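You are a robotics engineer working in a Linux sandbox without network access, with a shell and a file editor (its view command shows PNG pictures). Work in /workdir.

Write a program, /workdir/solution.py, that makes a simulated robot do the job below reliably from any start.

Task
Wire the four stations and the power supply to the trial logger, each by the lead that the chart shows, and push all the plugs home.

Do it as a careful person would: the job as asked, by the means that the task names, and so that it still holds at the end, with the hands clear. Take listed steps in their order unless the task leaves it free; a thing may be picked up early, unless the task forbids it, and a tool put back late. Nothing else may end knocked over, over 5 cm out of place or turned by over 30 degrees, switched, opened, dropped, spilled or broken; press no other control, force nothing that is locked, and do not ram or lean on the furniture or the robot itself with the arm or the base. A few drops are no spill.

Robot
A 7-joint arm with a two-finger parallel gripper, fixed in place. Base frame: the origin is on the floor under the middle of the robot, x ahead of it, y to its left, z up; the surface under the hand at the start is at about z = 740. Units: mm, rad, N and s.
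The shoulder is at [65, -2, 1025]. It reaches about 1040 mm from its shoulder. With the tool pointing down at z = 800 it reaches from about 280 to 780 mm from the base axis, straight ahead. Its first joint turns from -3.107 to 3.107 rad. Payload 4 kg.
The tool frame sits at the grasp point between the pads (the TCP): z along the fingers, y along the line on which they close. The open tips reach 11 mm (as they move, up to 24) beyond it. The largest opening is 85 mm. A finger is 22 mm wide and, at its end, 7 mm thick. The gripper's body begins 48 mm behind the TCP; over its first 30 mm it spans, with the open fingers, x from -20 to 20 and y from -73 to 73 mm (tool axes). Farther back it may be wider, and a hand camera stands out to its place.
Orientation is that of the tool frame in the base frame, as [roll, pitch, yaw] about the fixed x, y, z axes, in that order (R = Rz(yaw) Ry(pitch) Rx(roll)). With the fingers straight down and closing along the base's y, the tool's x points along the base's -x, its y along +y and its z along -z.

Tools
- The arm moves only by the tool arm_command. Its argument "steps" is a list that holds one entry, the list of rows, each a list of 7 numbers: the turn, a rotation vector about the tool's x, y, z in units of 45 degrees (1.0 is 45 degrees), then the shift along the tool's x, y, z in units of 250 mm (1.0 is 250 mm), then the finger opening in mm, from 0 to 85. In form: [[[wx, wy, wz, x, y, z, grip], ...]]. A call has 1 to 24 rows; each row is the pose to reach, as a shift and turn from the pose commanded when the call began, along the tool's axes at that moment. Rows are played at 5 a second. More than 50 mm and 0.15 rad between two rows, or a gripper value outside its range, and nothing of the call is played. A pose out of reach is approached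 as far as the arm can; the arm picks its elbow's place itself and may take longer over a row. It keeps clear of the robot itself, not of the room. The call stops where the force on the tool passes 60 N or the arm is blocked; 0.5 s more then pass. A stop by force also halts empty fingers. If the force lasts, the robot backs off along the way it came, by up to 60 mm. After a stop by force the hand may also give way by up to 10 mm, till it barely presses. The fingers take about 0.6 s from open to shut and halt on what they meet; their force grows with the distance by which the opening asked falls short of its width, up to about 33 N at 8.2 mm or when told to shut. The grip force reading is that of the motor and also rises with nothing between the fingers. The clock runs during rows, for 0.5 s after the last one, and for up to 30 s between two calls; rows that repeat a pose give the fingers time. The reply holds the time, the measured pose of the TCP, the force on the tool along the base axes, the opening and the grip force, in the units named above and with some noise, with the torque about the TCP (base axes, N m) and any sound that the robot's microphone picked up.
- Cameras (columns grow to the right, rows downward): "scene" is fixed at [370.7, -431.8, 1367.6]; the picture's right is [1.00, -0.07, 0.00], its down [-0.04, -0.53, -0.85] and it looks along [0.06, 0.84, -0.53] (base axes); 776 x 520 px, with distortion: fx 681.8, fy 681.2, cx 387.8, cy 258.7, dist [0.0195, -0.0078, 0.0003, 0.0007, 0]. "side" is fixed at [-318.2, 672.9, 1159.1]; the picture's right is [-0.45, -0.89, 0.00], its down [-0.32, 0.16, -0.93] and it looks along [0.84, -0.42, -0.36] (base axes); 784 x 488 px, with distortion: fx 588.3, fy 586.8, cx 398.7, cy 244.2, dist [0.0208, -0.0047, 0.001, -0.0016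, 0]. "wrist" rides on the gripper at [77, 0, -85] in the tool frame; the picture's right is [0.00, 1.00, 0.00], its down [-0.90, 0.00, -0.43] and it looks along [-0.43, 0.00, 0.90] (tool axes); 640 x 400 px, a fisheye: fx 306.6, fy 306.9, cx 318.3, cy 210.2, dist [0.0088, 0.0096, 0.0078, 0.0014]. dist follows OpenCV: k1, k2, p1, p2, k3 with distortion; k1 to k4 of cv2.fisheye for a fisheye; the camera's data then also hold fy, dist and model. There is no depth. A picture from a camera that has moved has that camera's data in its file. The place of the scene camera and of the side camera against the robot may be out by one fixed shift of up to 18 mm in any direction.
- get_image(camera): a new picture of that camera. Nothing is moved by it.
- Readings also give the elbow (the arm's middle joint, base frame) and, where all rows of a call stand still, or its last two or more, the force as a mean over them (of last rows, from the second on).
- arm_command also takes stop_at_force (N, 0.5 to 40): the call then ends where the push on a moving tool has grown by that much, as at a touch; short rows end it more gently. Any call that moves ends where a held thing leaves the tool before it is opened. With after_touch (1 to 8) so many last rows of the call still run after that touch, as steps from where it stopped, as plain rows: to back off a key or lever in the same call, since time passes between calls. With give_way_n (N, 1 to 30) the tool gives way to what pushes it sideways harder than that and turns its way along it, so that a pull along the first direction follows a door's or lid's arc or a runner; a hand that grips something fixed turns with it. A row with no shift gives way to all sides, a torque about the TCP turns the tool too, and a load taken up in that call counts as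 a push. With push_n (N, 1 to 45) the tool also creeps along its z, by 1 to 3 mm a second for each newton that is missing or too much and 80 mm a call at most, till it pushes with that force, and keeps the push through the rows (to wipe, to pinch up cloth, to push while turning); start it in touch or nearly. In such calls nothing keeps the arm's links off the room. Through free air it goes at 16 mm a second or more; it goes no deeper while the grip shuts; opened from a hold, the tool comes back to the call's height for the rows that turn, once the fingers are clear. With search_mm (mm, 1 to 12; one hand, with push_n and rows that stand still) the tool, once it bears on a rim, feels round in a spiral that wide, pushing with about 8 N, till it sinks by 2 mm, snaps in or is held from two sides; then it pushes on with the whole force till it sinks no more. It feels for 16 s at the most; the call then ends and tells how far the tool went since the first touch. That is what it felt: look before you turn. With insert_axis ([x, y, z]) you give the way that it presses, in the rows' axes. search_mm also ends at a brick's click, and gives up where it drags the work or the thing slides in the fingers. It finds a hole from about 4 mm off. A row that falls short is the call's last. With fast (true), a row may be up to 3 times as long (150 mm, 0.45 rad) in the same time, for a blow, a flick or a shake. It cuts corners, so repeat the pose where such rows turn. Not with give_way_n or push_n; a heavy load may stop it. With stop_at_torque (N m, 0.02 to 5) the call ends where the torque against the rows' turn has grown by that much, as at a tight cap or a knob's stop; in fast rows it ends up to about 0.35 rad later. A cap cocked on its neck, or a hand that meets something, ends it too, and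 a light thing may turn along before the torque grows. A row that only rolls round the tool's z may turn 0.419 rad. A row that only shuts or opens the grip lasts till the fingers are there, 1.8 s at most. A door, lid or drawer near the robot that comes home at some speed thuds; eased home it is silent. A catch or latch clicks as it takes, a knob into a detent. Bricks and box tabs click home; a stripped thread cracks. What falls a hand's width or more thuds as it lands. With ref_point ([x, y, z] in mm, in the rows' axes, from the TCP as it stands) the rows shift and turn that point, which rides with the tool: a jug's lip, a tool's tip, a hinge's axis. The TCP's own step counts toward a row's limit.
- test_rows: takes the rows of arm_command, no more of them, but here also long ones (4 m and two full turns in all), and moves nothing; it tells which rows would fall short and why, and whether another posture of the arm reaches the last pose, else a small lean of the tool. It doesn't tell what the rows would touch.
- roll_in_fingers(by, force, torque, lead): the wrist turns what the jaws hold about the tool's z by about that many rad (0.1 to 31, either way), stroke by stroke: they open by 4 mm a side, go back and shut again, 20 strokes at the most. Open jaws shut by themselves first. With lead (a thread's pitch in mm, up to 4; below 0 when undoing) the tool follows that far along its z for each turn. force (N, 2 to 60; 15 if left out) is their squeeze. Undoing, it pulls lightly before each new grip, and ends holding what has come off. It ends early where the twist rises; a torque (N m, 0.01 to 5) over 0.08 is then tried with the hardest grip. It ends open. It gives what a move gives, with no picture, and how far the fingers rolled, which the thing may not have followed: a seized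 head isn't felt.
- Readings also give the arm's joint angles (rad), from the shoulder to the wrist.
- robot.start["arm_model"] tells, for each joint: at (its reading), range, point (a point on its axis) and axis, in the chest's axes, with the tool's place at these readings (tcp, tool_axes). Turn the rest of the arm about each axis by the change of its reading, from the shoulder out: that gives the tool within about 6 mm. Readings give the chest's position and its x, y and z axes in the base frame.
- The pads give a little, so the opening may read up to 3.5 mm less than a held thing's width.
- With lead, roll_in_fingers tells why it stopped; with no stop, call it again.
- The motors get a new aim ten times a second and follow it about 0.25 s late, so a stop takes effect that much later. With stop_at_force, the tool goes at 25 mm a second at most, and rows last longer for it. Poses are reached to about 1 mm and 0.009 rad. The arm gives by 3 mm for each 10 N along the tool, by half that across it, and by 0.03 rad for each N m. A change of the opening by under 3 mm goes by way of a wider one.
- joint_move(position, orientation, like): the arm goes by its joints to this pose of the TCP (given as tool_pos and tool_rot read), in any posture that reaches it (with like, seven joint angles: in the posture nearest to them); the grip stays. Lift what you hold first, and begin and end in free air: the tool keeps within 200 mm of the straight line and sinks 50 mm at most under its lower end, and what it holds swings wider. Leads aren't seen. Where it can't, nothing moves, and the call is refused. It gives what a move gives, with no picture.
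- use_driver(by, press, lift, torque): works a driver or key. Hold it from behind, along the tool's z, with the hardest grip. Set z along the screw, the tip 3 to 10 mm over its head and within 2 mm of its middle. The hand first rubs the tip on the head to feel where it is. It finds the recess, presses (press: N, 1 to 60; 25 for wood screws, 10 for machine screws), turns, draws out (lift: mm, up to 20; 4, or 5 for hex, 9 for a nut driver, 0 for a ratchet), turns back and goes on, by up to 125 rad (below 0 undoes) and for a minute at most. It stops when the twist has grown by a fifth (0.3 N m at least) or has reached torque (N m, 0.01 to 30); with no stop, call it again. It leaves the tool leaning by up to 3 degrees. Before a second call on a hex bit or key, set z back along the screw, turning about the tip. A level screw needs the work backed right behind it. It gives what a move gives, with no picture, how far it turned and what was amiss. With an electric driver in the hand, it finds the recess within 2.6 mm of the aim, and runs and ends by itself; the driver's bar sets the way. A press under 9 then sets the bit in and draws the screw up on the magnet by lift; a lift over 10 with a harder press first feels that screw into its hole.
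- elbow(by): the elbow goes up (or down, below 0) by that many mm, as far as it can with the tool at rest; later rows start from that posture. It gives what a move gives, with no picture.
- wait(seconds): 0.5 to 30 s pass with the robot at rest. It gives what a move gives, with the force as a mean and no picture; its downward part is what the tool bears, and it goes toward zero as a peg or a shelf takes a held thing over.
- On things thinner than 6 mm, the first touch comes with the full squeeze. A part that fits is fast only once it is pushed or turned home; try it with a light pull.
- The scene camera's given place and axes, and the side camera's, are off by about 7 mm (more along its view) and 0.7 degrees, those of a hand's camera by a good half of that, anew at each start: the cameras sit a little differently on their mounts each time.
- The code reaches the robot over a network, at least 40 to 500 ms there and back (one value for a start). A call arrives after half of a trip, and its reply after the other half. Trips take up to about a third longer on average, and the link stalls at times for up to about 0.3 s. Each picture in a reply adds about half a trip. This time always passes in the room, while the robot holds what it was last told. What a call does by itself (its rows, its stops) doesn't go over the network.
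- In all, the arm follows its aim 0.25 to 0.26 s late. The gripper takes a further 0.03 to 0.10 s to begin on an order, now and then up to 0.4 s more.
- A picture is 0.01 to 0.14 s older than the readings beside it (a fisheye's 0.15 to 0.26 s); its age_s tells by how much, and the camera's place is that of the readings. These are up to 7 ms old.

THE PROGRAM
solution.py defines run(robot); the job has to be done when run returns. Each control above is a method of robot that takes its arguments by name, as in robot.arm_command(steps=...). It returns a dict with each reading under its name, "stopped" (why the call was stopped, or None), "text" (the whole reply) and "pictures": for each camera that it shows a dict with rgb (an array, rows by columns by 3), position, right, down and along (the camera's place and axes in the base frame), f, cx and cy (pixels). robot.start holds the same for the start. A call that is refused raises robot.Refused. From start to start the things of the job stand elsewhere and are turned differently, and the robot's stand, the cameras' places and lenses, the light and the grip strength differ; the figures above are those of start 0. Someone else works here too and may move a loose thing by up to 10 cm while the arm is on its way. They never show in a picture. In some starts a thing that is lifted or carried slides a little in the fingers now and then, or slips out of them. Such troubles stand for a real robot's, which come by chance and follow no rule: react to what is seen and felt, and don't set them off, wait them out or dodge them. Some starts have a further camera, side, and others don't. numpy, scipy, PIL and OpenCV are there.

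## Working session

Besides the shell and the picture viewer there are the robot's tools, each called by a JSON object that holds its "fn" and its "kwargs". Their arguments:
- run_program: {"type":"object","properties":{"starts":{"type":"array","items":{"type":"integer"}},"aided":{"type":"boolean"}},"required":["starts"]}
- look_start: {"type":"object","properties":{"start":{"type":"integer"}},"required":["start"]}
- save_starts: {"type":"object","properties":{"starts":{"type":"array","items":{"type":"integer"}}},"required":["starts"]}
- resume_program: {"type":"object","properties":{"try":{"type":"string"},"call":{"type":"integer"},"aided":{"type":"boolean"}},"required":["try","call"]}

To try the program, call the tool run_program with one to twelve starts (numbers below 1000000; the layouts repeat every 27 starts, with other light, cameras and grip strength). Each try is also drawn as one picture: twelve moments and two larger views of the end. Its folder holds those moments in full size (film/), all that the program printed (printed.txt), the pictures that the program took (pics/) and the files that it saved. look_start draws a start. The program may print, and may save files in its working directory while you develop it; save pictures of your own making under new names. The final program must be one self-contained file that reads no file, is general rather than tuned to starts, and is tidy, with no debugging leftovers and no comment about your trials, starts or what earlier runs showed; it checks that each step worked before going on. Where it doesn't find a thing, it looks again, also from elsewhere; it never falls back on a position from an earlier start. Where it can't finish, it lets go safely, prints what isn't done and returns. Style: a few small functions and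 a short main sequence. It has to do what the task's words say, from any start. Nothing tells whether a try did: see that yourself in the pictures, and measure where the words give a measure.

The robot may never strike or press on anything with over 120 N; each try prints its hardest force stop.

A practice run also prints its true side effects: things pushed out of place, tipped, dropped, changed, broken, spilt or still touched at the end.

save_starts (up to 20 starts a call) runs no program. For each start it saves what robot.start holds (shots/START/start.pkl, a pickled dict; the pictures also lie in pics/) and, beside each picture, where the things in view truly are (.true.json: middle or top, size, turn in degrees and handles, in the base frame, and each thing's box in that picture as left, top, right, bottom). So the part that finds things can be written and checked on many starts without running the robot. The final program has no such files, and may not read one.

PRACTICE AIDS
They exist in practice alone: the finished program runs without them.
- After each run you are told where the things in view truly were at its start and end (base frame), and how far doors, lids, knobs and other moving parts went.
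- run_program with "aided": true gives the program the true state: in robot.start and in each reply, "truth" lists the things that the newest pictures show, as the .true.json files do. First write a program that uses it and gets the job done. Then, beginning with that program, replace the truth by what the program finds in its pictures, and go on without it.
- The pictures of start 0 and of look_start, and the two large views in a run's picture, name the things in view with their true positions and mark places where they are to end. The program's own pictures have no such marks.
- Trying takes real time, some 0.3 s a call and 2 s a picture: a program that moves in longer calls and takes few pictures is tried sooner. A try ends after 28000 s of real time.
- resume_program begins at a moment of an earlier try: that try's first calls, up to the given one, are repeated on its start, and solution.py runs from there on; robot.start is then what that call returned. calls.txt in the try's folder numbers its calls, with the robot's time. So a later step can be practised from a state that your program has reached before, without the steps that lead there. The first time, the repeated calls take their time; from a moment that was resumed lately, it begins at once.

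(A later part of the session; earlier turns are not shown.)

{"fn": "run_program", "kwargs": {"starts": [422,357,433,436,437,440,445,447,451,453,455,458]}}

```text
start 422: the program ran to its end; ended at 891 s after 355 calls; force stops 0; side effects: none; picture: runs/028_start422/film.png
truly, at the start (base frame, mm): red lead middle [334.0, 405.0, 743.0]; red plug middle [427.0, 281.0, 747.0], turned -144.0 degrees; red plug middle [458.0, 300.0, 747.0], turned -137.0 degrees; yellow lead middle [319.0, 533.0, 742.0]; yellow plug middle [419.0, 409.0, 747.0], turned -135.0 degrees; yellow plug middle [444.0, 435.0, 747.0], turned -135.0 degrees; green lead middle [290.0, 395.0, 743.0]; green plug middle [354.0, 243.0, 747.0], turned -150.0 degrees; green plug middle [380.0, 270.0, 747.0], turned -156.0 degrees; blue lead middle [575.0, 24.0, 743.0]; blue plug middle [468.0, 122.0, 746.0], turned 40.0 degrees; blue plug middle [490.0, 150.0, 746.0], turned 36.0 degrees; white lead middle [620.0, 36.0, 743.0]; white plug middle [539.0, 161.0, 747.0], turned 33.0 degrees; white plug middle [571.0, 175.0, 747.0], turned 26.0 degrees
truly, at the end (base frame, mm): red lead middle [321.0, 339.0, 756.0]; red plug middle [491.0, 322.0, 780.0], turned -45.0 degrees; red plug middle [380.0, 528.0, 780.0], turned -45.0 degrees; yellow lead middle [366.0, 287.0, 757.0]; yellow plug middle [520.0, 293.0, 780.0], turned -45.0 degrees; yellow plug middle [450.0, 457.0, 780.0], turned -45.0 degrees; green lead middle [544.0, 115.0, 757.0]; green plug middle [737.0, 171.0, 780.0], turned -45.0 degrees; green plug middle [548.0, 265.0, 780.0], turned -45.0 degrees; blue lead middle [663.0, 94.0, 763.0]; blue plug middle [569.0, 229.0, 779.0], turned -45.0 degrees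; blue plug middle [800.0, 93.0, 780.0], turned -45.0 degrees; white lead middle [680.0, 27.0, 758.0]; white plug middle [597.0, 201.0, 780.0], turned -44.0 degrees; white plug middle [871.0, 22.0, 780.0], turned -45.0 degrees; wiring chart middle [765.0, 549.0, 873.0], turned -61.0 degrees
All ten plugs are home.

start 357: the program ran to its end; ended at 1045 s after 434 calls; force stops 0; side effects: none; picture: runs/028_start357/film.png
truly, at the start (base frame, mm): red lead middle [388.0, 362.0, 742.0]; red plug middle [488.0, 242.0, 747.0], turned -140.0 degrees; red plug middle [516.0, 265.0, 747.0], turned -140.0 degrees; yellow lead middle [308.0, 513.0, 742.0]; yellow plug middle [411.0, 392.0, 747.0], turned -133.0 degrees; yellow plug middle [436.0, 418.0, 747.0], turned -133.0 degrees; green lead middle [259.0, 339.0, 742.0]; green plug middle [378.0, 233.0, 747.0], turned -125.0 degrees; green plug middle [399.0, 262.0, 747.0], turned -125.0 degrees; blue lead middle [594.0, 72.0, 742.0]; blue plug middle [469.0, 139.0, 746.0], turned 69.0 degrees; blue plug middle [482.0, 173.0, 746.0], turned 69.0 degrees; white lead middle [699.0, 41.0, 742.0]; white plug middle [583.0, 134.0, 747.0], turned 44.0 degrees; white plug middle [608.0, 159.0, 747.0], turned 44.0 degrees
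truly, at the end (base frame, mm): red lead middle [333.0, 329.0, 757.0]; red plug middle [491.0, 322.0, 780.0], turned -45.0 degrees; red plug middle [380.0, 528.0, 780.0], turned -45.0 degrees; yellow lead middle [360.0, 297.0, 757.0]; yellow plug middle [520.0, 293.0, 780.0], turned -45.0 degrees; yellow plug middle [450.0, 458.0, 780.0], turned -45.0 degrees; green lead middle [556.0, 100.0, 759.0]; green plug middle [737.0, 171.0, 780.0], turned -45.0 degrees; green plug middle [548.0, 265.0, 780.0], turned -45.0 degrees; blue lead middle [655.0, 92.0, 773.0]; blue plug middle [569.0, 230.0, 780.0], turned -45.0 degrees; blue plug middle [800.0, 93.0, 781.0], turned -46.0 degrees; white lead middle [691.0, 33.0, 769.0]; white plug middle [597.0, 201.0, 780.0], turned -45.0 degrees; white plug middle [871.0, 22.0, 780.0], turned -44.0 degrees; two-way radio middle [506.0, 930.0, 832.0], turned -35.0 degrees
All ten plugs are home.

start 433: the program ran to its end; ended at 1234 s after 456 calls; force stops 0; side effects: none; picture: runs/028_start433/film.png
truly, at the start (base frame, mm): red lead middle [226.0, 508.0, 743.0]; red plug middle [327.0, 390.0, 747.0], turned -136.0 degrees; red plug middle [354.0, 408.0, 747.0], turned -134.0 degrees; yellow lead middle [227.0, 642.0, 742.0]; yellow plug middle [304.0, 503.0, 747.0], turned -145.0 degrees; yellow plug middle [333.0, 523.0, 747.0], turned -145.0 degrees; green lead middle [220.0, 445.0, 743.0]; green plug middle [301.0, 306.0, 747.0], turned -145.0 degrees; green plug middle [327.0, 331.0, 747.0], turned -136.0 degrees; blue lead middle [548.0, 95.0, 742.0]; blue plug middle [421.0, 173.0, 746.0], turned 51.0 degrees; blue plug middle [444.0, 201.0, 746.0], turned 51.0 degrees; white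 lead middle [526.0, 199.0, 742.0]; white plug middle [387.0, 250.0, 747.0], turned 63.0 degrees; white plug middle [403.0, 282.0, 747.0], turned 63.0 degrees
truly, at the end (base frame, mm): red lead middle [222.0, 437.0, 757.0]; red plug middle [385.0, 428.0, 780.0], turned -45.0 degrees; red plug middle [274.0, 634.0, 780.0], turned -45.0 degrees; yellow lead middle [250.0, 412.0, 757.0]; yellow plug middle [414.0, 399.0, 780.0], turned -45.0 degrees; yellow plug middle [344.0, 564.0, 780.0], turned -45.0 degrees; green lead middle [436.0, 228.0, 757.0]; green plug middle [631.0, 277.0, 780.0], turned -45.0 degrees; green plug middle [442.0, 371.0, 780.0], turned -45.0 degrees; blue lead middle [501.0, 166.0, 756.0]; blue plug middle [463.0, 336.0, 780.0], turned -45.0 degrees; blue plug middle [694.0, 199.0, 780.0], turned -45.0 degrees; white lead middle [563.0, 129.0, 757.0]; white plug middle [491.0, 307.0, 780.0], turned -45.0 degrees; white plug middle [765.0, 129.0, 780.0], turned -45.0 degrees; wiring chart middle [602.0, 686.0, 873.0], turned -54.0 degrees
All ten plugs are home.

start 436: the program ran to its end; ended at 899 s after 390 calls; force stops 0; side effects: none; picture: runs/028_start436/film.png
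truly, at the start (base frame, mm): red lead middle [221.0, 450.0, 743.0]; red plug middle [316.0, 322.0, 747.0], turned -137.0 degrees; red plug middle [341.0, 348.0, 747.0], turned -136.0 degrees; yellow lead middle [188.0, 546.0, 743.0]; yellow plug middle [298.0, 434.0, 747.0], turned -129.0 degrees; yellow plug middle [322.0, 461.0, 747.0], turned -128.0 degrees; green lead middle [178.0, 391.0, 742.0]; green plug middle [265.0, 257.0, 747.0], turned -141.0 degrees; green plug middle [293.0, 280.0, 747.0], turned -141.0 degrees; blue lead middle [514.0, 58.0, 742.0]; blue plug middle [388.0, 136.0, 746.0], turned 61.0 degrees; blue plug middle [413.0, 166.0, 746.0], turned 50.0 degrees; white lead middle [624.0, 57.0, 742.0]; white plug middle [533.0, 174.0, 747.0], turned 29.0 degrees; white plug middle [566.0, 194.0, 747.0], turned 31.0 degrees; wiring chart middle [638.0, 565.0, 873.0], turned -61.0 degrees
truly, at the end (base frame, mm): red lead middle [249.0, 355.0, 759.0]; red plug middle [385.0, 357.0, 780.0], turned -45.0 degrees; red plug middle [274.0, 564.0, 780.0], turned -45.0 degrees; yellow lead middle [252.0, 364.0, 756.0]; yellow plug middle [414.0, 329.0, 780.0], turned -45.0 degrees; yellow plug middle [344.0, 493.0, 780.0], turned -45.0 degrees; green lead middle [451.0, 134.0, 757.0]; green plug middle [631.0, 206.0, 780.0], turned -45.0 degrees; green plug middle [442.0, 300.0, 780.0], turned -45.0 degrees; blue lead middle [537.0, 125.0, 764.0]; blue plug middle [463.0, 265.0, 780.0], turned -45.0 degrees; blue plug middle [694.0, 128.0, 781.0], turned -45.0 degrees; white lead middle [558.0, 56.0, 756.0]; white plug middle [491.0, 237.0, 780.0], turned -45.0 degrees; white plug middle [765.0, 58.0, 780.0], turned -45.0 degrees; wiring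 chart middle [638.0, 565.0, 873.0], turned -61.0 degrees
All ten plugs are home.

start 437: the program ran to its end; ended at 879 s after 372 calls; force stops 0; side effects: none; picture: runs/028_start437/film.png
truly, at the start (base frame, mm): red lead middle [370.0, 466.0, 742.0]; red plug middle [455.0, 331.0, 747.0], turned -141.0 degrees; red plug middle [483.0, 353.0, 747.0], turned -141.0 degrees; yellow lead middle [349.0, 606.0, 742.0]; yellow plug middle [424.0, 465.0, 747.0], turned -145.0 degrees; yellow plug middle [453.0, 486.0, 747.0], turned -145.0 degrees; green lead middle [321.0, 418.0, 742.0]; green plug middle [394.0, 276.0, 747.0], turned -146.0 degrees; green plug middle [424.0, 296.0, 747.0], turned -146.0 degrees; blue lead middle [604.0, 61.0, 744.0]; blue plug middle [487.0, 163.0, 746.0], turned 48.0 degrees; blue plug middle [519.0, 171.0, 746.0], turned 52.0 degrees; white lead middle [591.0, 125.0, 742.0]; white plug middle [509.0, 249.0, 747.0], turned 26.0 degrees; white plug middle [543.0, 264.0, 747.0], turned 29.0 degrees
truly, at the end (base frame, mm): red lead middle [337.0, 422.0, 756.0]; red plug middle [380.0, 599.0, 780.0], turned -45.0 degrees; red plug middle [492.0, 392.0, 780.0], turned -45.0 degrees; yellow lead middle [365.0, 359.0, 755.0]; yellow plug middle [520.0, 364.0, 780.0], turned -45.0 degrees; yellow plug middle [450.0, 528.0, 780.0], turned -45.0 degrees; green lead middle [557.0, 170.0, 757.0]; green plug middle [737.0, 242.0, 780.0], turned -45.0 degrees; green plug middle [548.0, 336.0, 780.0], turned -45.0 degrees; blue lead middle [605.0, 131.0, 758.0]; blue plug middle [569.0, 300.0, 780.0], turned -45.0 degrees; blue plug middle [800.0, 164.0, 780.0], turned -45.0 degrees; white lead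 middle [663.0, 91.0, 754.0]; white plug middle [597.0, 272.0, 780.0], turned -45.0 degrees; white plug middle [870.0, 92.0, 778.0], turned -46.0 degrees; wiring chart middle [782.0, 602.0, 873.0], turned -46.0 degrees
All ten plugs are home.

start 440: the program ran to its end; ended at 909 s after 371 calls; force stops 0; side effects: none; picture: runs/028_start440/film.png
truly, at the start (base frame, mm): red lead middle [298.0, 385.0, 742.0]; red plug middle [392.0, 257.0, 747.0], turned -137.0 degrees; red plug middle [419.0, 281.0, 747.0], turned -137.0 degrees; yellow lead middle [248.0, 533.0, 742.0]; yellow plug middle [330.0, 397.0, 747.0], turned -142.0 degrees; yellow plug middle [358.0, 419.0, 747.0], turned -142.0 degrees; green lead middle [242.0, 306.0, 742.0]; green plug middle [355.0, 193.0, 747.0], turned -128.0 degrees; green plug middle [377.0, 222.0, 747.0], turned -128.0 degrees; blue lead middle [541.0, 15.0, 742.0]; blue plug middle [423.0, 105.0, 746.0], turned 46.0 degrees; blue plug middle [448.0, 131.0, 746.0], turned 46.0 degrees; white lead middle [600.0, 127.0, 742.0]; white plug middle [461.0, 179.0, 747.0], turned 62.0 degrees; white plug middle [478.0, 211.0, 747.0], turned 62.0 degrees; wiring chart middle [623.0, 563.0, 873.0], turned -55.0 degrees
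truly, at the end (base frame, mm): red lead middle [266.0, 352.0, 757.0]; red plug middle [309.0, 528.0, 780.0], turned -45.0 degrees; red plug middle [421.0, 322.0, 780.0], turned -45.0 degrees; yellow lead middle [295.0, 288.0, 756.0]; yellow plug middle [449.0, 293.0, 780.0], turned -45.0 degrees; yellow plug middle [380.0, 457.0, 780.0], turned -45.0 degrees; green lead middle [486.0, 99.0, 757.0]; green plug middle [666.0, 171.0, 780.0], turned -45.0 degrees; green plug middle [477.0, 265.0, 780.0], turned -45.0 degrees; blue lead middle [536.0, 60.0, 757.0]; blue plug middle [498.0, 229.0, 780.0], turned -45.0 degrees; blue plug middle [730.0, 93.0, 780.0], turned -45.0 degrees; white lead middle [653.0, 68.0, 757.0]; white plug middle [800.0, 22.0, 780.0], turned -45.0 degrees; white plug middle [527.0, 201.0, 780.0], turned -45.0 degrees; wiring chart middle [623.0, 563.0, 873.0], turned -55.0 degrees
All ten plugs are home.

start 445: the program ran to its end; ended at 982 s after 384 calls; force stops 0; side effects: none; picture: runs/028_start445/film.png
truly, at the start (base frame, mm): red lead middle [327.0, 491.0, 742.0]; red plug middle [426.0, 371.0, 747.0], turned -141.0 degrees; red plug middle [454.0, 393.0, 747.0], turned -141.0 degrees; yellow lead middle [309.0, 647.0, 742.0]; yellow plug middle [372.0, 508.0, 747.0], turned -161.0 degrees; yellow plug middle [406.0, 520.0, 747.0], turned -161.0 degrees; green lead middle [263.0, 400.0, 742.0]; green plug middle [383.0, 296.0, 747.0], turned -124.0 degrees; green plug middle [403.0, 326.0, 747.0], turned -124.0 degrees; blue lead middle [578.0, 99.0, 742.0]; blue plug middle [468.0, 201.0, 746.0], turned 41.0 degrees; blue plug middle [497.0, 222.0, 746.0], turned 41.0 degrees; white lead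 middle [644.0, 125.0, 742.0]; white plug middle [548.0, 239.0, 747.0], turned 35.0 degrees; white plug middle [578.0, 258.0, 747.0], turned 29.0 degrees
truly, at the end (base frame, mm): red lead middle [301.0, 458.0, 756.0]; red plug middle [344.0, 634.0, 780.0], turned -45.0 degrees; red plug middle [456.0, 428.0, 780.0], turned -45.0 degrees; yellow lead middle [337.0, 385.0, 756.0]; yellow plug middle [484.0, 400.0, 780.0], turned -45.0 degrees; yellow plug middle [415.0, 564.0, 780.0], turned -45.0 degrees; green lead middle [522.0, 205.0, 757.0]; green plug middle [701.0, 277.0, 780.0], turned -45.0 degrees; green plug middle [513.0, 371.0, 780.0], turned -45.0 degrees; blue lead middle [572.0, 165.0, 757.0]; blue plug middle [534.0, 335.0, 780.0], turned -44.0 degrees; blue plug middle [765.0, 199.0, 780.0], turned -45.0 degrees; white lead middle [643.0, 147.0, 758.0]; white plug middle [835.0, 128.0, 780.0], turned -45.0 degrees; white plug middle [562.0, 307.0, 780.0], turned -45.0 degrees; wiring chart middle [697.0, 673.0, 873.0], turned -60.0 degrees
All ten plugs are home.

start 447: the program ran to its end; ended at 949 s after 358 calls; force stops 0; side effects: none; picture: runs/028_start447/film.png
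truly, at the start (base frame, mm): red lead middle [288.0, 376.0, 743.0]; red plug middle [389.0, 252.0, 747.0], turned -137.0 degrees; red plug middle [412.0, 279.0, 747.0], turned -135.0 degrees; yellow lead middle [282.0, 521.0, 742.0]; yellow plug middle [352.0, 384.0, 747.0], turned -157.0 degrees; yellow plug middle [385.0, 398.0, 747.0], turned -157.0 degrees; green lead middle [282.0, 329.0, 743.0]; green plug middle [350.0, 184.0, 747.0], turned -149.0 degrees; green plug middle [381.0, 205.0, 747.0], turned -146.0 degrees; blue lead middle [511.0, -21.0, 741.0]; blue plug middle [423.0, 99.0, 746.0], turned 29.0 degrees; blue plug middle [455.0, 117.0, 746.0], turned 29.0 degrees; white lead middle [607.0, 87.0, 742.0]; white plug middle [482.0, 167.0, 747.0], turned 50.0 degrees; white plug middle [506.0, 195.0, 747.0], turned 50.0 degrees
truly, at the end (base frame, mm): red lead middle [262.0, 348.0, 756.0]; red plug middle [309.0, 528.0, 780.0], turned -45.0 degrees; red plug middle [421.0, 322.0, 780.0], turned -45.0 degrees; yellow lead middle [301.0, 280.0, 756.0]; yellow plug middle [449.0, 293.0, 780.0], turned -45.0 degrees; yellow plug middle [380.0, 457.0, 780.0], turned -45.0 degrees; green lead middle [461.0, 132.0, 757.0]; green plug middle [666.0, 171.0, 780.0], turned -45.0 degrees; green plug middle [477.0, 265.0, 780.0], turned -45.0 degrees; blue lead middle [536.0, 60.0, 757.0]; blue plug middle [498.0, 230.0, 780.0], turned -45.0 degrees; blue plug middle [729.0, 93.0, 780.0], turned -45.0 degrees; white lead middle [646.0, 49.0, 759.0]; white plug middle [800.0, 22.0, 780.0], turned -45.0 degrees; white plug middle [527.0, 201.0, 780.0], turned -44.0 degrees; two-way radio middle [435.0, 930.0, 832.0], turned -35.0 degrees
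All ten plugs are home.

start 451: the program ran to its end; ended at 1017 s after 403 calls; force stops 0; side effects: none; picture: runs/028_start451/film.png
truly, at the start (base frame, mm): red lead middle [276.0, 544.0, 742.0]; red plug middle [370.0, 415.0, 747.0], turned -138.0 degrees; red plug middle [396.0, 440.0, 747.0], turned -138.0 degrees; yellow lead middle [390.0, 479.0, 744.0]; yellow plug middle [462.0, 342.0, 747.0], turned -115.0 degrees; yellow plug middle [477.0, 375.0, 747.0], turned -115.0 degrees; green lead middle [196.0, 475.0, 742.0]; green plug middle [310.0, 363.0, 747.0], turned -128.0 degrees; green plug middle [332.0, 391.0, 747.0], turned -128.0 degrees; blue lead middle [625.0, 105.0, 744.0]; blue plug middle [489.0, 179.0, 746.0], turned 57.0 degrees; blue plug middle [519.0, 197.0, 747.0], turned 61.0 degrees; white lead middle [590.0, 97.0, 743.0]; white plug middle [554.0, 240.0, 747.0], turned 13.0 degrees; white plug middle [591.0, 246.0, 747.0], turned 13.0 degrees
truly, at the end (base frame, mm): red lead middle [298.0, 455.0, 756.0]; red plug middle [344.0, 634.0, 780.0], turned -45.0 degrees; red plug middle [456.0, 428.0, 780.0], turned -45.0 degrees; yellow lead middle [335.0, 424.0, 771.0]; yellow plug middle [415.0, 564.0, 780.0], turned -45.0 degrees; yellow plug middle [484.0, 400.0, 780.0], turned -45.0 degrees; green lead middle [522.0, 205.0, 757.0]; green plug middle [701.0, 277.0, 780.0], turned -45.0 degrees; green plug middle [513.0, 371.0, 780.0], turned -45.0 degrees; blue lead middle [645.0, 184.0, 762.0]; blue plug middle [534.0, 332.0, 778.0], turned -38.0 degrees; blue plug middle [765.0, 199.0, 780.0], turned -45.0 degrees; white lead middle [639.0, 152.0, 755.0]; white plug middle [562.0, 307.0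, 781.0], turned -45.0 degrees; white plug middle [836.0, 128.0, 780.0], turned -44.0 degrees; wiring chart middle [785.0, 602.0, 873.0], turned -28.0 degrees
All ten plugs are home.

start 453: the program ran to its end; ended at 935 s after 366 calls; force stops 0; side effects: none; picture: runs/028_start453/film.png
truly, at the start (base frame, mm): red lead middle [319.0, 406.0, 743.0]; red plug middle [421.0, 287.0, 747.0], turned -134.0 degrees; red plug middle [449.0, 310.0, 747.0], turned -131.0 degrees; yellow lead middle [446.0, 468.0, 742.0]; yellow plug middle [577.0, 426.0, 747.0], turned -131.0 degrees; yellow plug middle [600.0, 454.0, 747.0], turned -131.0 degrees; green lead middle [229.0, 454.0, 743.0]; green plug middle [305.0, 311.0, 747.0], turned -146.0 degrees; green plug middle [317.0, 328.0, 747.0], turned -154.0 degrees; blue lead middle [661.0, 38.0, 742.0]; blue plug middle [518.0, 79.0, 746.0], turned 67.0 degrees; blue plug middle [532.0, 113.0, 746.0], turned 67.0 degrees; white lead middle [733.0, 81.0, 742.0]; white plug middle [609.0, 163.0, 747.0], turned 50.0 degrees; white plug middle [632.0, 190.0, 747.0], turned 50.0 degrees
truly, at the end (base frame, mm): red lead middle [287.0, 373.0, 755.0]; red plug middle [456.0, 357.0, 780.0], turned -45.0 degrees; red plug middle [344.0, 564.0, 780.0], turned -45.0 degrees; yellow lead middle [346.0, 345.0, 759.0]; yellow plug middle [484.0, 329.0, 780.0], turned -45.0 degrees; yellow plug middle [415.0, 493.0, 780.0], turned -45.0 degrees; green lead middle [519.0, 138.0, 759.0]; green plug middle [701.0, 206.0, 780.0], turned -45.0 degrees; green plug middle [513.0, 300.0, 780.0], turned -45.0 degrees; blue lead middle [571.0, 96.0, 756.0]; blue plug middle [534.0, 265.0, 780.0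], turned -45.0 degrees; blue plug middle [765.0, 128.0, 780.0], turned -45.0 degrees; white lead middle [627.0, 56.0, 756.0]; white plug middle [562.0, 237.0, 780.0], turned -45.0 degrees; white plug middle [836.0, 58.0, 779.0], turned -45.0 degrees; wiring chart middle [753.0, 557.0, 873.0], turned -54.0 degrees
All ten plugs are home.

start 455: the program ran to its end; ended at 1004 s after 401 calls; force stops 0; side effects: none; picture: runs/028_start455/film.png
truly, at the start (base frame, mm): red lead middle [272.0, 409.0, 742.0]; red plug middle [363.0, 284.0, 747.0], turned -146.0 degrees; red plug middle [393.0, 304.0, 747.0], turned -146.0 degrees; yellow lead middle [241.0, 549.0, 742.0]; yellow plug middle [331.0, 418.0, 747.0], turned -139.0 degrees; yellow plug middle [358.0, 441.0, 747.0], turned -139.0 degrees; green lead middle [193.0, 376.0, 742.0]; green plug middle [282.0, 244.0, 747.0], turned -139.0 degrees; green plug middle [309.0, 268.0, 747.0], turned -139.0 degrees; blue lead middle [496.0, 47.0, 742.0]; blue plug middle [378.0, 138.0, 746.0], turned 45.0 degrees; blue plug middle [404.0, 163.0, 746.0], turned 45.0 degrees; white lead middle [529.0, 124.0, 742.0]; white plug middle [414.0, 218.0, 747.0], turned 44.0 degrees; white plug middle [439.0, 243.0, 747.0], turned 44.0 degrees; wiring chart middle [719.0, 524.0, 873.0], turned -42.0 degrees
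truly, at the end (base frame, mm): red lead middle [232.0, 391.0, 755.0]; red plug middle [273.0, 564.0, 780.0], turned -45.0 degrees; red plug middle [385.0, 357.0, 780.0], turned -45.0 degrees; yellow lead middle [259.0, 324.0, 755.0]; yellow plug middle [414.0, 329.0, 780.0], turned -45.0 degrees; yellow plug middle [344.0, 493.0, 780.0], turned -45.0 degrees; green lead middle [452.0, 134.0, 758.0]; green plug middle [631.0, 206.0, 780.0], turned -45.0 degrees; green plug middle [442.0, 300.0, 780.0], turned -45.0 degrees; blue lead middle [504.0, 94.0, 763.0]; blue plug middle [463.0, 264.0, 780.0], turned -44.0 degrees; blue plug middle [694.0, 128.0, 780.0], turned -45.0 degrees; white lead middle [555.0, 57.0, 757.0]; white plug middle [491.0, 237.0, 780.0], turned -45.0 degrees; white plug middle [765.0, 58.0, 780.0], turned -45.0 degrees; two-way radio middle [400.0, 965.0, 832.0], turned -35.0 degrees
All ten plugs are home.

start 458: the program ran to its end; ended at 839 s after 357 calls; force stops 0; side effects: none; picture: runs/028_start458/film.png
truly, at the start (base frame, mm): red lead middle [322.0, 485.0, 742.0]; red plug middle [422.0, 361.0, 747.0], turned -135.0 degrees; red plug middle [447.0, 387.0, 747.0], turned -135.0 degrees; yellow lead middle [354.0, 593.0, 742.0]; yellow plug middle [431.0, 454.0, 747.0], turned -144.0 degrees; yellow plug middle [461.0, 475.0, 747.0], turned -144.0 degrees; green lead middle [369.0, 372.0, 742.0]; green plug middle [480.0, 273.0, 747.0], turned -143.0 degrees; green plug middle [508.0, 295.0, 747.0], turned -143.0 degrees; blue lead middle [632.0, 30.0, 742.0]; blue plug middle [527.0, 134.0, 746.0], turned 38.0 degrees; blue plug middle [555.0, 157.0, 746.0], turned 38.0 degrees; white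 lead middle [691.0, 114.0, 742.0]; white plug middle [581.0, 214.0, 747.0], turned 41.0 degrees; white plug middle [608.0, 238.0, 747.0], turned 41.0 degrees
truly, at the end (base frame, mm): red lead middle [328.0, 401.0, 757.0]; red plug middle [491.0, 392.0, 780.0], turned -45.0 degrees; red plug middle [380.0, 599.0, 780.0], turned -45.0 degrees; yellow lead middle [360.0, 369.0, 758.0]; yellow plug middle [520.0, 364.0, 780.0], turned -45.0 degrees; yellow plug middle [450.0, 528.0, 780.0], turned -45.0 degrees; green lead middle [574.0, 163.0, 757.0]; green plug middle [737.0, 242.0, 780.0], turned -45.0 degrees; green plug middle [548.0, 336.0, 780.0], turned -45.0 degrees; blue lead middle [605.0, 131.0, 759.0]; blue plug middle [569.0, 300.0, 780.0], turned -45.0 degrees; blue plug middle [800.0, 163.0, 781.0], turned -45.0 degrees; white lead middle [662.0, 92.0, 757.0]; white plug middle [597.0, 272.0, 780.0], turned -44.0 degrees; white plug middle [871.0, 93.0, 780.0], turned -45.0 degrees; wiring chart middle [794.0, 545.0, 873.0], turned -55.0 degrees
All ten plugs are home.
```

```bash
cd /workdir && python3 sm.py runs/028_start* 2>&1 | cut -c1-220 | head -150
```

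```text
== 028_start357 wP[15,-7] wl[15,-7] bl[15,7] bR[8,0] gF[15,7] rl 
   389s gl #32(-119,-97,172,0.8) G2,0 L43 => green brought into the open 
   446s rT #36(-32,-27,5,0.9) G2,0 L85 => red brought into the open 
   509s gl #40(-139,-111,166,0.87) G8,0 L33 => green brought into the open 
   560s rT #46(-17,-86,-5,0.87) G15,0 => red did not go into TOUCH gl[15,-7] rT[8,0] yl[15,7] yR[22,-7] OUT DATA -7.664319 #67 OUT DATA -7.164845 #68 OUT ROTARY -8.1510 #70 OUT TOUCH -6.66324 #71 OUT POWER -3.60725 #72 O
    => All tens are home. 1044s
== 028_start422 wP[8,0] 
   117s wl => white is not where it was seen bl[8,0] bR[15,7] wl[15,7] gF[15,7] gl[15,-13] rT[15,7] rl yl[8,0] yR[22,7] OUT ROTARY -7.2320 #49 OUT DATA -5.707524 #54 OUT DATA -4.702257 #55 OUT CH 2 -8.702257 #55 OUT ROTA
    => All tens are home. 890s
== 028_start433 wl[15,-7] bl[15,7] 
   167s wP #20(35,-96,-162,0.86) G10,0 L79 => white brought into the open wP[15,7] bR[8,-13] gF[15,7] 
   442s gl #33(-52,-112,-22,0.49) G10,0 L36 => green brought into the open gl[15,7] rT[15,7] 
   623s rl #43(-13,-61,86,0.83) G15,7 L13 => red lead is caught on something 
   659s rl #47(-11,-58,76,0.66) G2,0 L73 => red brought into the open rl[15,-7] yl[15,-7] 
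   819s yR #57(-146,66,74,0.85) G10,0 L43 => yellow brought into the open yR[15,-7] 
    => All tens are home. 1233s
== 028_start436 wP[8,0] wl[15,-7] bl[15,-7] bR[15,7] gF[15,-7] gl[15,7] rT[15,7] rl[15,7] 
   481s yl #38(-196,3,29,0.84) G8,19 => yellow brought into the open yl[15,7] yR[15,-7] OUT FORCE -6.63888 #48 OUT FORCE -6.14981 #55 
    => All tens are home. 898s
== 028_start437 wP[8,0] wl[15,-7] bl[15,7] bR[15,7] gF[8,0] gl[15,7] rT[15,-7] rl[15,-7] yl[15,-7] 
   570s yR #40(-148,74,75,0.86) G2,0 L55 => yellow brought into the open yR[15,-7] 
    => All tens are home. 878s
== 028_start440 wP[15,-7] wl[8,13] bl[15,7] bR gF[15,-7] gl[15,-7] rT[15,-7] rl[15,7] yl[15,-7] 
   555s yR #42(-145,78,71,0.83) G2,0 L49 => yellow brought into the open yR[15,7] 
    => All tens are home. 908s
== 028_start445 wP[8,0] wl[15,7] bl[15,-7] 
   211s bR #23(66,-59,126,0.88) G2,0 L49 => blue brought into the open bR[15,7] gF[15,-7] gl[15,7] rT[15,-7] rl[8,-19] yl[15,-7] 
   602s yR #45(-155,70,68,0.84) G2,0 L43 => yellow brought into the open yR[15,-7] 
    => All tens are home. 981s
== 028_start447 wP[15,7] wl[8,19] bl[15,7] bR[15,7] gF[15,-7] gl[15,7] rl[15,-13] rT[15,7] yl[15,-7] 
   577s yR #40(-142,69,58,0.85) G2,0 L49 => yellow brought into the open yR[15,-7] OUT FORCE -7.20182 #47 OUT FORCE -8.20428 #54 
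    => All tens are home. 948s
== 028_start451 wP[15,-7] bl[15,7] bR[15,-7] 
   226s wl #23(66,-27,144,0.63) G29,0 L7 => white did not go into DC IN 
   271s wl #26(83,-56,98,0.79) G10,0 L42 => white brought into the open wl[22,0] gF[8,0] rT[15,-7] yR[15,-7] gl[15,7] rl[15,-7] 
   672s yl #48(-39,-29,16,0.82) G10,0 L108 => yellow brought into the open yl[15,-7] 
    => All tens are home. 1016s
== 028_start453 wP[8,0] bl[15,7] wl[15,7] bR gF[8,-19] gl rT[15,-7] 
   477s rl #37(58,-61,49,0.82) G2,0 L43 => red brought into the open rl[15,7] yR[8,0] yl[8,13] 
    => All tens are home. 934s
== 028_start455 wP[15,7] wl[15,-7] bl[15,7] 
   221s bR #23(41,-91,168,0.82) G15,7 => fingers did not get down beside the lead 
   250s bR #26(40,-89,169,0.77) G2,0 L43 => blue brought into the open bR[15,-7] gF[15,-7] gl[15,7] rT[15,-7] rl[15,7] yl[15,-7] 
   639s yR #48(-138,75,68,0.83) G10,0 L49 => yellow brought into the open yR[15,7] OUT FORCE -6.72009 #55 OUT FORCE -7.73365 #62 
    => All tens are home. 1003s
== 028_start458 wP[15,-7] bl[15,7] wl[15,7] 
   230s bR #22(154,-96,93,0.83) G2,0 L49 => blue brought into the open bR[15,7] gF[15,-7] gl[15,7] rT[15,7] rl[15,-7] yl[15,-7] yR[15,13] 
    => All tens are home. 838s
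```

```bash
cd /workdir && cat src/e_work.py
```

```text
# ---------------------------------------------------------------- looking and handling

def go(arm, bench, pos, angles, lowest, load=np.zeros((0, 3)), **options):
    """Go up to the lowest free height and across to above pos; load are held points in the tool frame."""
    points = np.vstack([hand_points(5 * round(arm.gap / 5 + 0.5)), load])
    turn, shares = arm.unwound(pos, angles) - arm.angles, np.linspace(0, 1, 40)
    for height in np.arange(lowest, lowest + 250, 10):
        start, end = (np.r_[p[:2], max(p[2], height)] for p in (arm.pos, pos))
        if all(bench.clear(start + s * (end - start) + points @ hand_axes(arm.angles + s * turn).T - 6 * Z)
               for s in shares):
            break
    if not ((start[2] < arm.pos[2] + 2 or arm.move(start, **options)) and arm.move(end, angles, **options)):
        raise Trouble("the hand was stopped on its way")


def travel(arm, bench, pos, angles, flipped, opening):
    """Take the empty hand to above a pose, with the wrist the given way round."""
    if arm.pos[2] < OVER_CABLES - 5:
        arm.move(np.r_[arm.pos[:2], OVER_CABLES])
    if flipped != arm.flipped or not arm.sweeps(np.r_[pos[:2], max(pos[2], OVER_CABLES)], angles):
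        go(arm, bench, HUB, (INWARD, 15, 0), OVER_CABLES)
        if flipped != arm.flipped:
            arm.repose(HUB, (INWARD, 15, 0), flipped)
    arm.grip = float(opening)
    go(arm, bench, pos, angles, OVER_CABLES)


def look(arm, bench, place, height=270, z=3):
    """A view of a place from straight above, or from as near to that as the camera gets."""
    outward = (place - arm.base) * [1, 1, 0] / np.linalg.norm((place - arm.base)[:2])
    turns = (0, -20, 20, -55, 55, -90, 90)
    for short, tilt, turn, flipped in itertools.product(range(0, 300, 20), (0, 15, 28), turns, wrists(arm)):
        angles, camera = (INWARD + turn, tilt, 0), np.r_[place[:2], height] - short * outward
        pos = camera - hand_axes(angles) @ CAMERA
        ahead = np.degrees(np.arctan2(short * outward @ way(angles[0]), height - z)) - tilt
        if -5 < ahead < 30 and arm.reaches(pos, angles, flipped) and bench.fits(pos - 10 * Z, angles, 85):
            travel(arm, bench, pos, angles, flipped, 85)
            return View(arm.shoot(), bench, z)
    raise Trouble("the camera can't be brought over the table")


def find_loose(arm, bench):
    """Look for the loose plugs, in front of the boxes first and farther off while some are missing."""
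    found = []
    places = sorted([(-170, -145), (170, -145)], key=lambda place: abs(place[0] - arm.pos[0]))
    places += [(-100, 110), (0, -200), (-340, -50), (340, -50), (110, 110)]
    for count, (x, y) in enumerate(places):
        view = look(arm, bench, np.array([x, y, 0]), 315)
        bench.note_cables(view, afresh=not count)
        found += [plug._replace(score=plug.score - 0.03 * bench.tries(plug))
                  for colour in KINDS if bench.free(colour) for plug in view.plugs(colour)
                  if plug.pos[1] < max(LOGGER[1], 1.8 * y)]
        bench.loose = [plug for colour in KINDS
                       for plug in bench.candidates(colour, found)[:len(bench.free(colour))]]
        sure = sum(plug.score > SURE for plug in bench.loose)
        if count and sure >= min(len(bench.free()), 3):
            break
    return bench.loose


def inspect(arm, bench, plug):
    """Look at a plug from straight above, for its exact place and what lies round it."""
    for _ in range(3):
        view = look(arm, bench, plug.pos)
        bench.note_cables(view)
        seen = [p for p in bench.candidates(plug.colour, view.plugs(plug.colour))
                if np.linalg.norm(p.pos - plug.pos) < 120]
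        if not seen and bench.tries(plug) < 2:
            break
        covered = plug._replace(score=HIDDEN)       # it keeps showing from the side, but not from above
        exact = max(seen, default=covered, key=lambda p: p.score - np.linalg.norm(p.pos - plug.pos) / 60)
        others = [p for p in bench.loose if p is not plug and np.linalg.norm(p.pos - exact.pos) > 13]
        bench.loose = [exact, *others]
        if np.linalg.norm(exact.pos - plug.pos) < 15:
            bench.map_heights(without=exact)
            return exact
        plug = exact
    raise Trouble(f"the {plug.colour} plug is not where it was seen")


def pick(arm, bench, grip, flipped):
    """Lower the fingers gently round a thing and shut them on it."""
    bench.gripped.append(grip.pos)
    travel(arm, bench, grip.pos, grip.angles, flipped, grip.width + PLAY)
    above = grip.pos + 16 * Z
    if not arm.move(above, grip.angles, step=20, stop_at_force=6):
        raise Trouble("the hand met something above the lead")
    arm.settle(above, grip.angles)
    arm.move(grip.pos, grip.angles, step=4, stop_at_force=4)
    if arm.pos[2] > grip.pos[2] + 3.5:
        raise Trouble("the fingers did not get down beside the lead")
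    arm.set_grip(0)
    return grip._replace(offset=(grip.offset + (grip.pos - arm.pos) @ arm.axes) * [1, 0, 1])


def holds(arm, kind):
    """Whether the gap is this plug's width; one with a round pin may also be held by its edges."""
    return -1.6 < arm.gap - kind.width < (6.5 if kind.round else 1.6)


def draw_out(arm, grip):
    """Draw the held plug back, and a little away from the boxes, from under what is wired."""
    back = -way(grip.angles[0] + grip.turn)
    aside = min(grip.draw, 25) * (back[1] * back - Y)
    if grip.draw:
        arm.move(arm.pos + grip.draw * (back + Z / 4) + aside, step=5, stop_at_force=TUG)


def carry(arm, bench, plug, grip, pos, angles):
    """Take the held plug, low, to above a pose of the hand; if it is held back, lay it down again."""
    front = BODY / 2 + KINDS[plug.colour].pin
    if grip.limp:       # it may droop or hang
        load = way(np.arange(0, 181, 15))[:, [0, 2, 1]] * min(abs(grip.offset[0]) + front, 160) + TIP * Z
    else:
        underside = grid((-TAIL, -8, -7), (front, 8, -7), 8)
        load = underside @ hand_axes((grip.turn, grip.angles[1], 0)) + grip.offset
    start, start_angles = arm.pos, arm.angles
    try:
        go(arm, bench, pos, angles, max(pos[2], grip.pos[2]) + 22, load,
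           stop_at_force=min(TUG + 2 * bench.tries(plug, np.inf), PUSH))
    except Trouble:
        if arm.gap < 1:
            raise Trouble(f"the {plug.colour} lead slipped out of the fingers") from None
        arm.move(np.r_[start[:2], arm.pos[2]], start_angles, stop_at_force=PUSH)
        arm.move(np.r_[start[:2], grip.pos[2]], step=10, stop_at_force=3)
        raise Trouble(f"the {plug.colour} lead is caught on something") from None


def let_go(arm):
    """Open a little, so as to leave the neighbours alone, and lift the hand off."""
    arm.set_grip(min(arm.gap + PLAY, 85) if arm.grip == 0 else arm.grip)
    height = max(arm.pos[2] + 20, OVER_CABLES)
    for force in (TUG, TUG, TUG, 2 * TUG, PUSH):
        if arm.move(np.r_[arm.pos[:2], height], step=10, stop_at_force=force) and abs(arm.force).max() < TUG:
            return
        pull = arm.force * [1, 1, 0]
        if np.linalg.norm(pull) > TUG / 2:      # a cable that hangs on a finger drops off once it is slack
            arm.move(arm.pos + 25 * pull / np.linalg.norm(pull), step=10, stop_at_force=TUG)
            height += 10


def put_down(arm, bench, plug, grip, pos, angles):
    """Lay the held plug down. One held by its cable lands first, and the hand then draws back."""
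    ahead = hand_axes(angles) @ grip.offset * [1, 1, 0] * grip.limp
    carry(arm, bench, plug, grip, pos + ahead, angles)
    arm.move(pos, angles, step=10, stop_at_force=3)
    let_go(arm)


def push_home(arm, socket, pos, angles):
    """Feel the held plug into its socket and push it; True if it snaps in or withstands a light pull."""
    pin, arm.heard = KINDS[socket.colour].pin, ""
    if not arm.move(pos - (pin - 5) * Y, angles, step=3, stop_at_force=3):
        arm.play([(arm.pos, arm.axes)] * 3,
                 push_n=PUSH / 2, insert_axis=(Y @ arm.axes).tolist(), search_mm=6)
        rise, short = arm.pos[2] - pos[2], pos[1] - arm.pos[1]
        if short > pin - 2:
            return False
        if pin == JACK.pin and rise > 1.5:      # the long pin points down and would jam
            level = np.add(angles, (0, np.degrees(rise / pin), 0))
            pos, angles = socket.pos + hand_axes(level) @ ((pos - socket.pos) @ hand_axes(angles)), level
            arm.move(np.r_[arm.pos[0], pos[1] - short, pos[2]], angles)
    for force in (PUSH, 1.5 * PUSH):
        if "snap" not in arm.heard:
            arm.push(pos[1] - arm.pos[1] + force, force, angles)
    if "snap" in arm.heard:
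        return True
    fast = arm.pos[1] > pos[1] - 2.5 and not arm.move(arm.pos - 9 * Y, step=1, stop_at_force=TUG - 1)
    return fast and "pop" not in arm.heard


def plug_in(arm, bench, plug, socket, grip, flipped, angles):
    """Take the held plug to its socket; if it won't go in, lay it down to be taken afresh."""
    kind, pos = KINDS[plug.colour], seat(socket, grip, angles)
    front = pos - (kind.pin + 14) * Y
    carry(arm, bench, plug, grip, front, angles)
    if holds(arm, kind) and arm.move(front, angles, step=10, stop_at_force=8):
        arm.settle(front, angles)
        if holds(arm, kind) and push_home(arm, socket, pos, angles):
            home = np.array([arm.pos[0], pos[1], arm.pos[2]])
            bench.filled[socket] = grip._replace(pos=home, angles=angles), flipped
            return let_go(arm)
        arm.move(arm.pos + (front[1] - arm.pos[1]) * Y, step=5)
    if arm.gap < 1:
        raise Trouble(f"the {plug.colour} plug slipped out of the fingers")
    held = plug._replace(pos=np.r_[arm.pos[:2], plug.pos[2]], heading=INWARD)
    grip = grip._replace(pos=arm.pos, angles=angles)
    if pose := plan_put_down(arm, bench, held, grip, flipped):
        put_down(arm, bench, held, grip, *pose)
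    raise Trouble(f"the {plug.colour} plug did not go into {socket.name}")


def transfer(arm, bench, plug, socket, grip, flipped, angles):
    """Pick a plug up and wire it."""
    kind = KINDS[plug.colour]
    grip = pick(arm, bench, grip, flipped)
    if not holds(arm, kind):
        raise Trouble(f"the {plug.colour} plug is not rightly in the fingers (gap {arm.gap} mm)")
    extra = max(arm.gap - kind.width, 0)        # a plug that lay on an edge has its pin higher up
    grip = grip._replace(width=kind.width + extra, offset=grip.offset - extra / 2 * Z)
    draw_out(arm, grip)
    plug_in(arm, bench, plug, socket, grip, flipped, angles)


def haul_in(arm, bench, free):
    """Fetch the lost plug for a free socket: unplug its lead, lift it all clear and plug it in again."""
    socket = next(s for s in bench.filled if s.colour == free.colour)
    kind, (grip, flipped) = KINDS[socket.colour], bench.filled[socket]
    pick(arm, bench, grip, flipped)
    del bench.filled[socket]
    arm.move(arm.pos - (kind.pin + 14) * Y, step=3, stop_at_force=PUSH)
    top = np.array([np.clip(free.pos[0], -220, 220), free.pos[1] - 90, LEAD + 70])
    arm.move(top, (INWARD, 55, 0), stop_at_force=TUG)
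    plug = Plug(socket.colour, np.r_[socket.pos[:2], kind.height / 2], INWARD, 1)
    plug_in(arm, bench, plug, socket, grip, flipped, grip.angles)
    print(f"{socket.colour} lead hauled in")


def bring_out(arm, bench, plug):
    """Take up a plug that can't be wired from where it lies, by its cable if need be, and lay it free."""
    bench.note_cables(look(arm, bench, plug.pos - 70 * way(plug.heading)))
    bench.map_heights(without=plug)
    for grip, flipped in itertools.islice(moving_grips(arm, bench, plug), 0, 60, 3):
        if pose := plan_put_down(arm, bench, plug, grip, flipped):
            grip = pick(arm, bench, grip, flipped)
            if arm.gap < 1:
                raise Trouble(f"the fingers missed the {plug.colour} lead")
            draw_out(arm, grip)
            return put_down(arm, bench, plug, grip, *pose)
    raise Trouble(f"there is no room to take hold of the {plug.colour} lead")


def wire_next(arm, bench):
    """Wire one loose plug, or else bring it to where it can be wired from."""
    plug, socket = choose(arm, bench)
    tries = bench.tries(plug)
    bench.tried.append(plug)
    hangs = plug.pos[1] < bench.edge + 10 and plug.score < SURE and tries % 2 == 1
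    if socket in bench.half_wired() and (hangs or bench.tries(plug, np.inf) % PATIENCE == 0):
        return haul_in(arm, bench, socket)
    plug = inspect(arm, bench, plug)
    found = [grip for grip in body_grips(bench, plug) if grip.cost < 2 + tries]
    plan = tries % 2 == 0 and plan_transfer(arm, bench, found, socket)
    if plan:
        transfer(arm, bench, plug, socket, *plan)
        bench.tried = [p for p in bench.tried if p.colour != plug.colour]
        print(f"{plug.colour} plug is home in {socket.name}")
    else:
        bring_out(arm, bench, plug)
        print(f"{plug.colour} plug brought into the open")


def measure_plugs(arm, bench):
    """How far the plug in each wired socket stands out, as seen from above."""
    outs = {}
    for socket in sorted(bench.filled, key=lambda s: -s.pos[0]):
        if not -3 < outs.get(socket, np.inf) < 1:
            view = look(arm, bench, socket.pos - 45 * Y, z=SOCKET_Z)
            outs |= {s: view.standing_out(s) for s in bench.filled
                     if abs(s.pos[0] - socket.pos[0]) < 90 and not -3 < outs.get(s, np.inf) < 1}
    usual = np.clip(np.median([*outs.values(), 0]), -2, 2)
    return {socket: out - usual for socket, out in outs.items()}


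def press(arm, bench, socket, out):
    """Take a wired plug as it was held before and push it home; True if the fingers found it there."""
    grip, flipped = bench.filled[socket]
    out, found = out if 0 < out < KINDS[socket.colour].pin else 0, False
    with contextlib.suppress(Trouble):
        pick(arm, bench, grip._replace(pos=grip.pos - out * Y), flipped)
        if found := arm.gap > CABLE + 2:
            arm.push(out + 20, PUSH)
        else:
            del bench.filled[socket]
    let_go(arm)
    return found


def press_all(arm, bench):
    """Undo what tugs on the cables have done to the plugs; returns the sockets then not found home."""
    outs, felt = measure_plugs(arm, bench), []
    for _ in range(3):
        felt += [s for s in sorted(outs, key=lambda s: s.pos[0]) if press(arm, bench, s, outs[s])]
        # a plug that was felt in its socket can't stand out by more than its pin: a cable hides it
        outs = {s: out for s, out in measure_plugs(arm, bench).items()
                if 2.2 < out and not (s in felt and out > KINDS[s.colour].pin)}
        if not outs:
            break
    return [socket for socket in bench.sockets if socket in outs or socket not in bench.filled]


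def wire_all(arm, bench):
    """Wire, press and check, trying again what goes wrong; returns the sockets that are not done."""
    searches = 0
    for _ in range(ROUNDS):
        try:
            if not bench.free():
                undone = press_all(arm, bench)
                if not bench.free():
                    return undone
            elif find_loose(arm, bench):
                wire_next(arm, bench)
            elif (searches := searches + 1) > 4:
                break
            elif lost := bench.half_wired():
                haul_in(arm, bench, lost[searches % len(lost)])
        except (Trouble, arm.robot.Refused) as trouble:
            print(f"will try again: {trouble}")
            let_go(arm)
    return press_all(arm, bench)


def run(robot):
    arm = Arm(robot)
    try:
        find_logger(arm)
        bench = Bench(calibrate(arm), find_stations(arm), find_edge(arm))
        if undone := wire_all(arm, bench):
            raise Trouble("no plug is found home in " + ", ".join(socket.name for socket in undone))
        print("All ten plugs are home.")
    except (Trouble, robot.Refused) as trouble:
        print(f"NOT DONE: {trouble}")
        let_go(arm)
```

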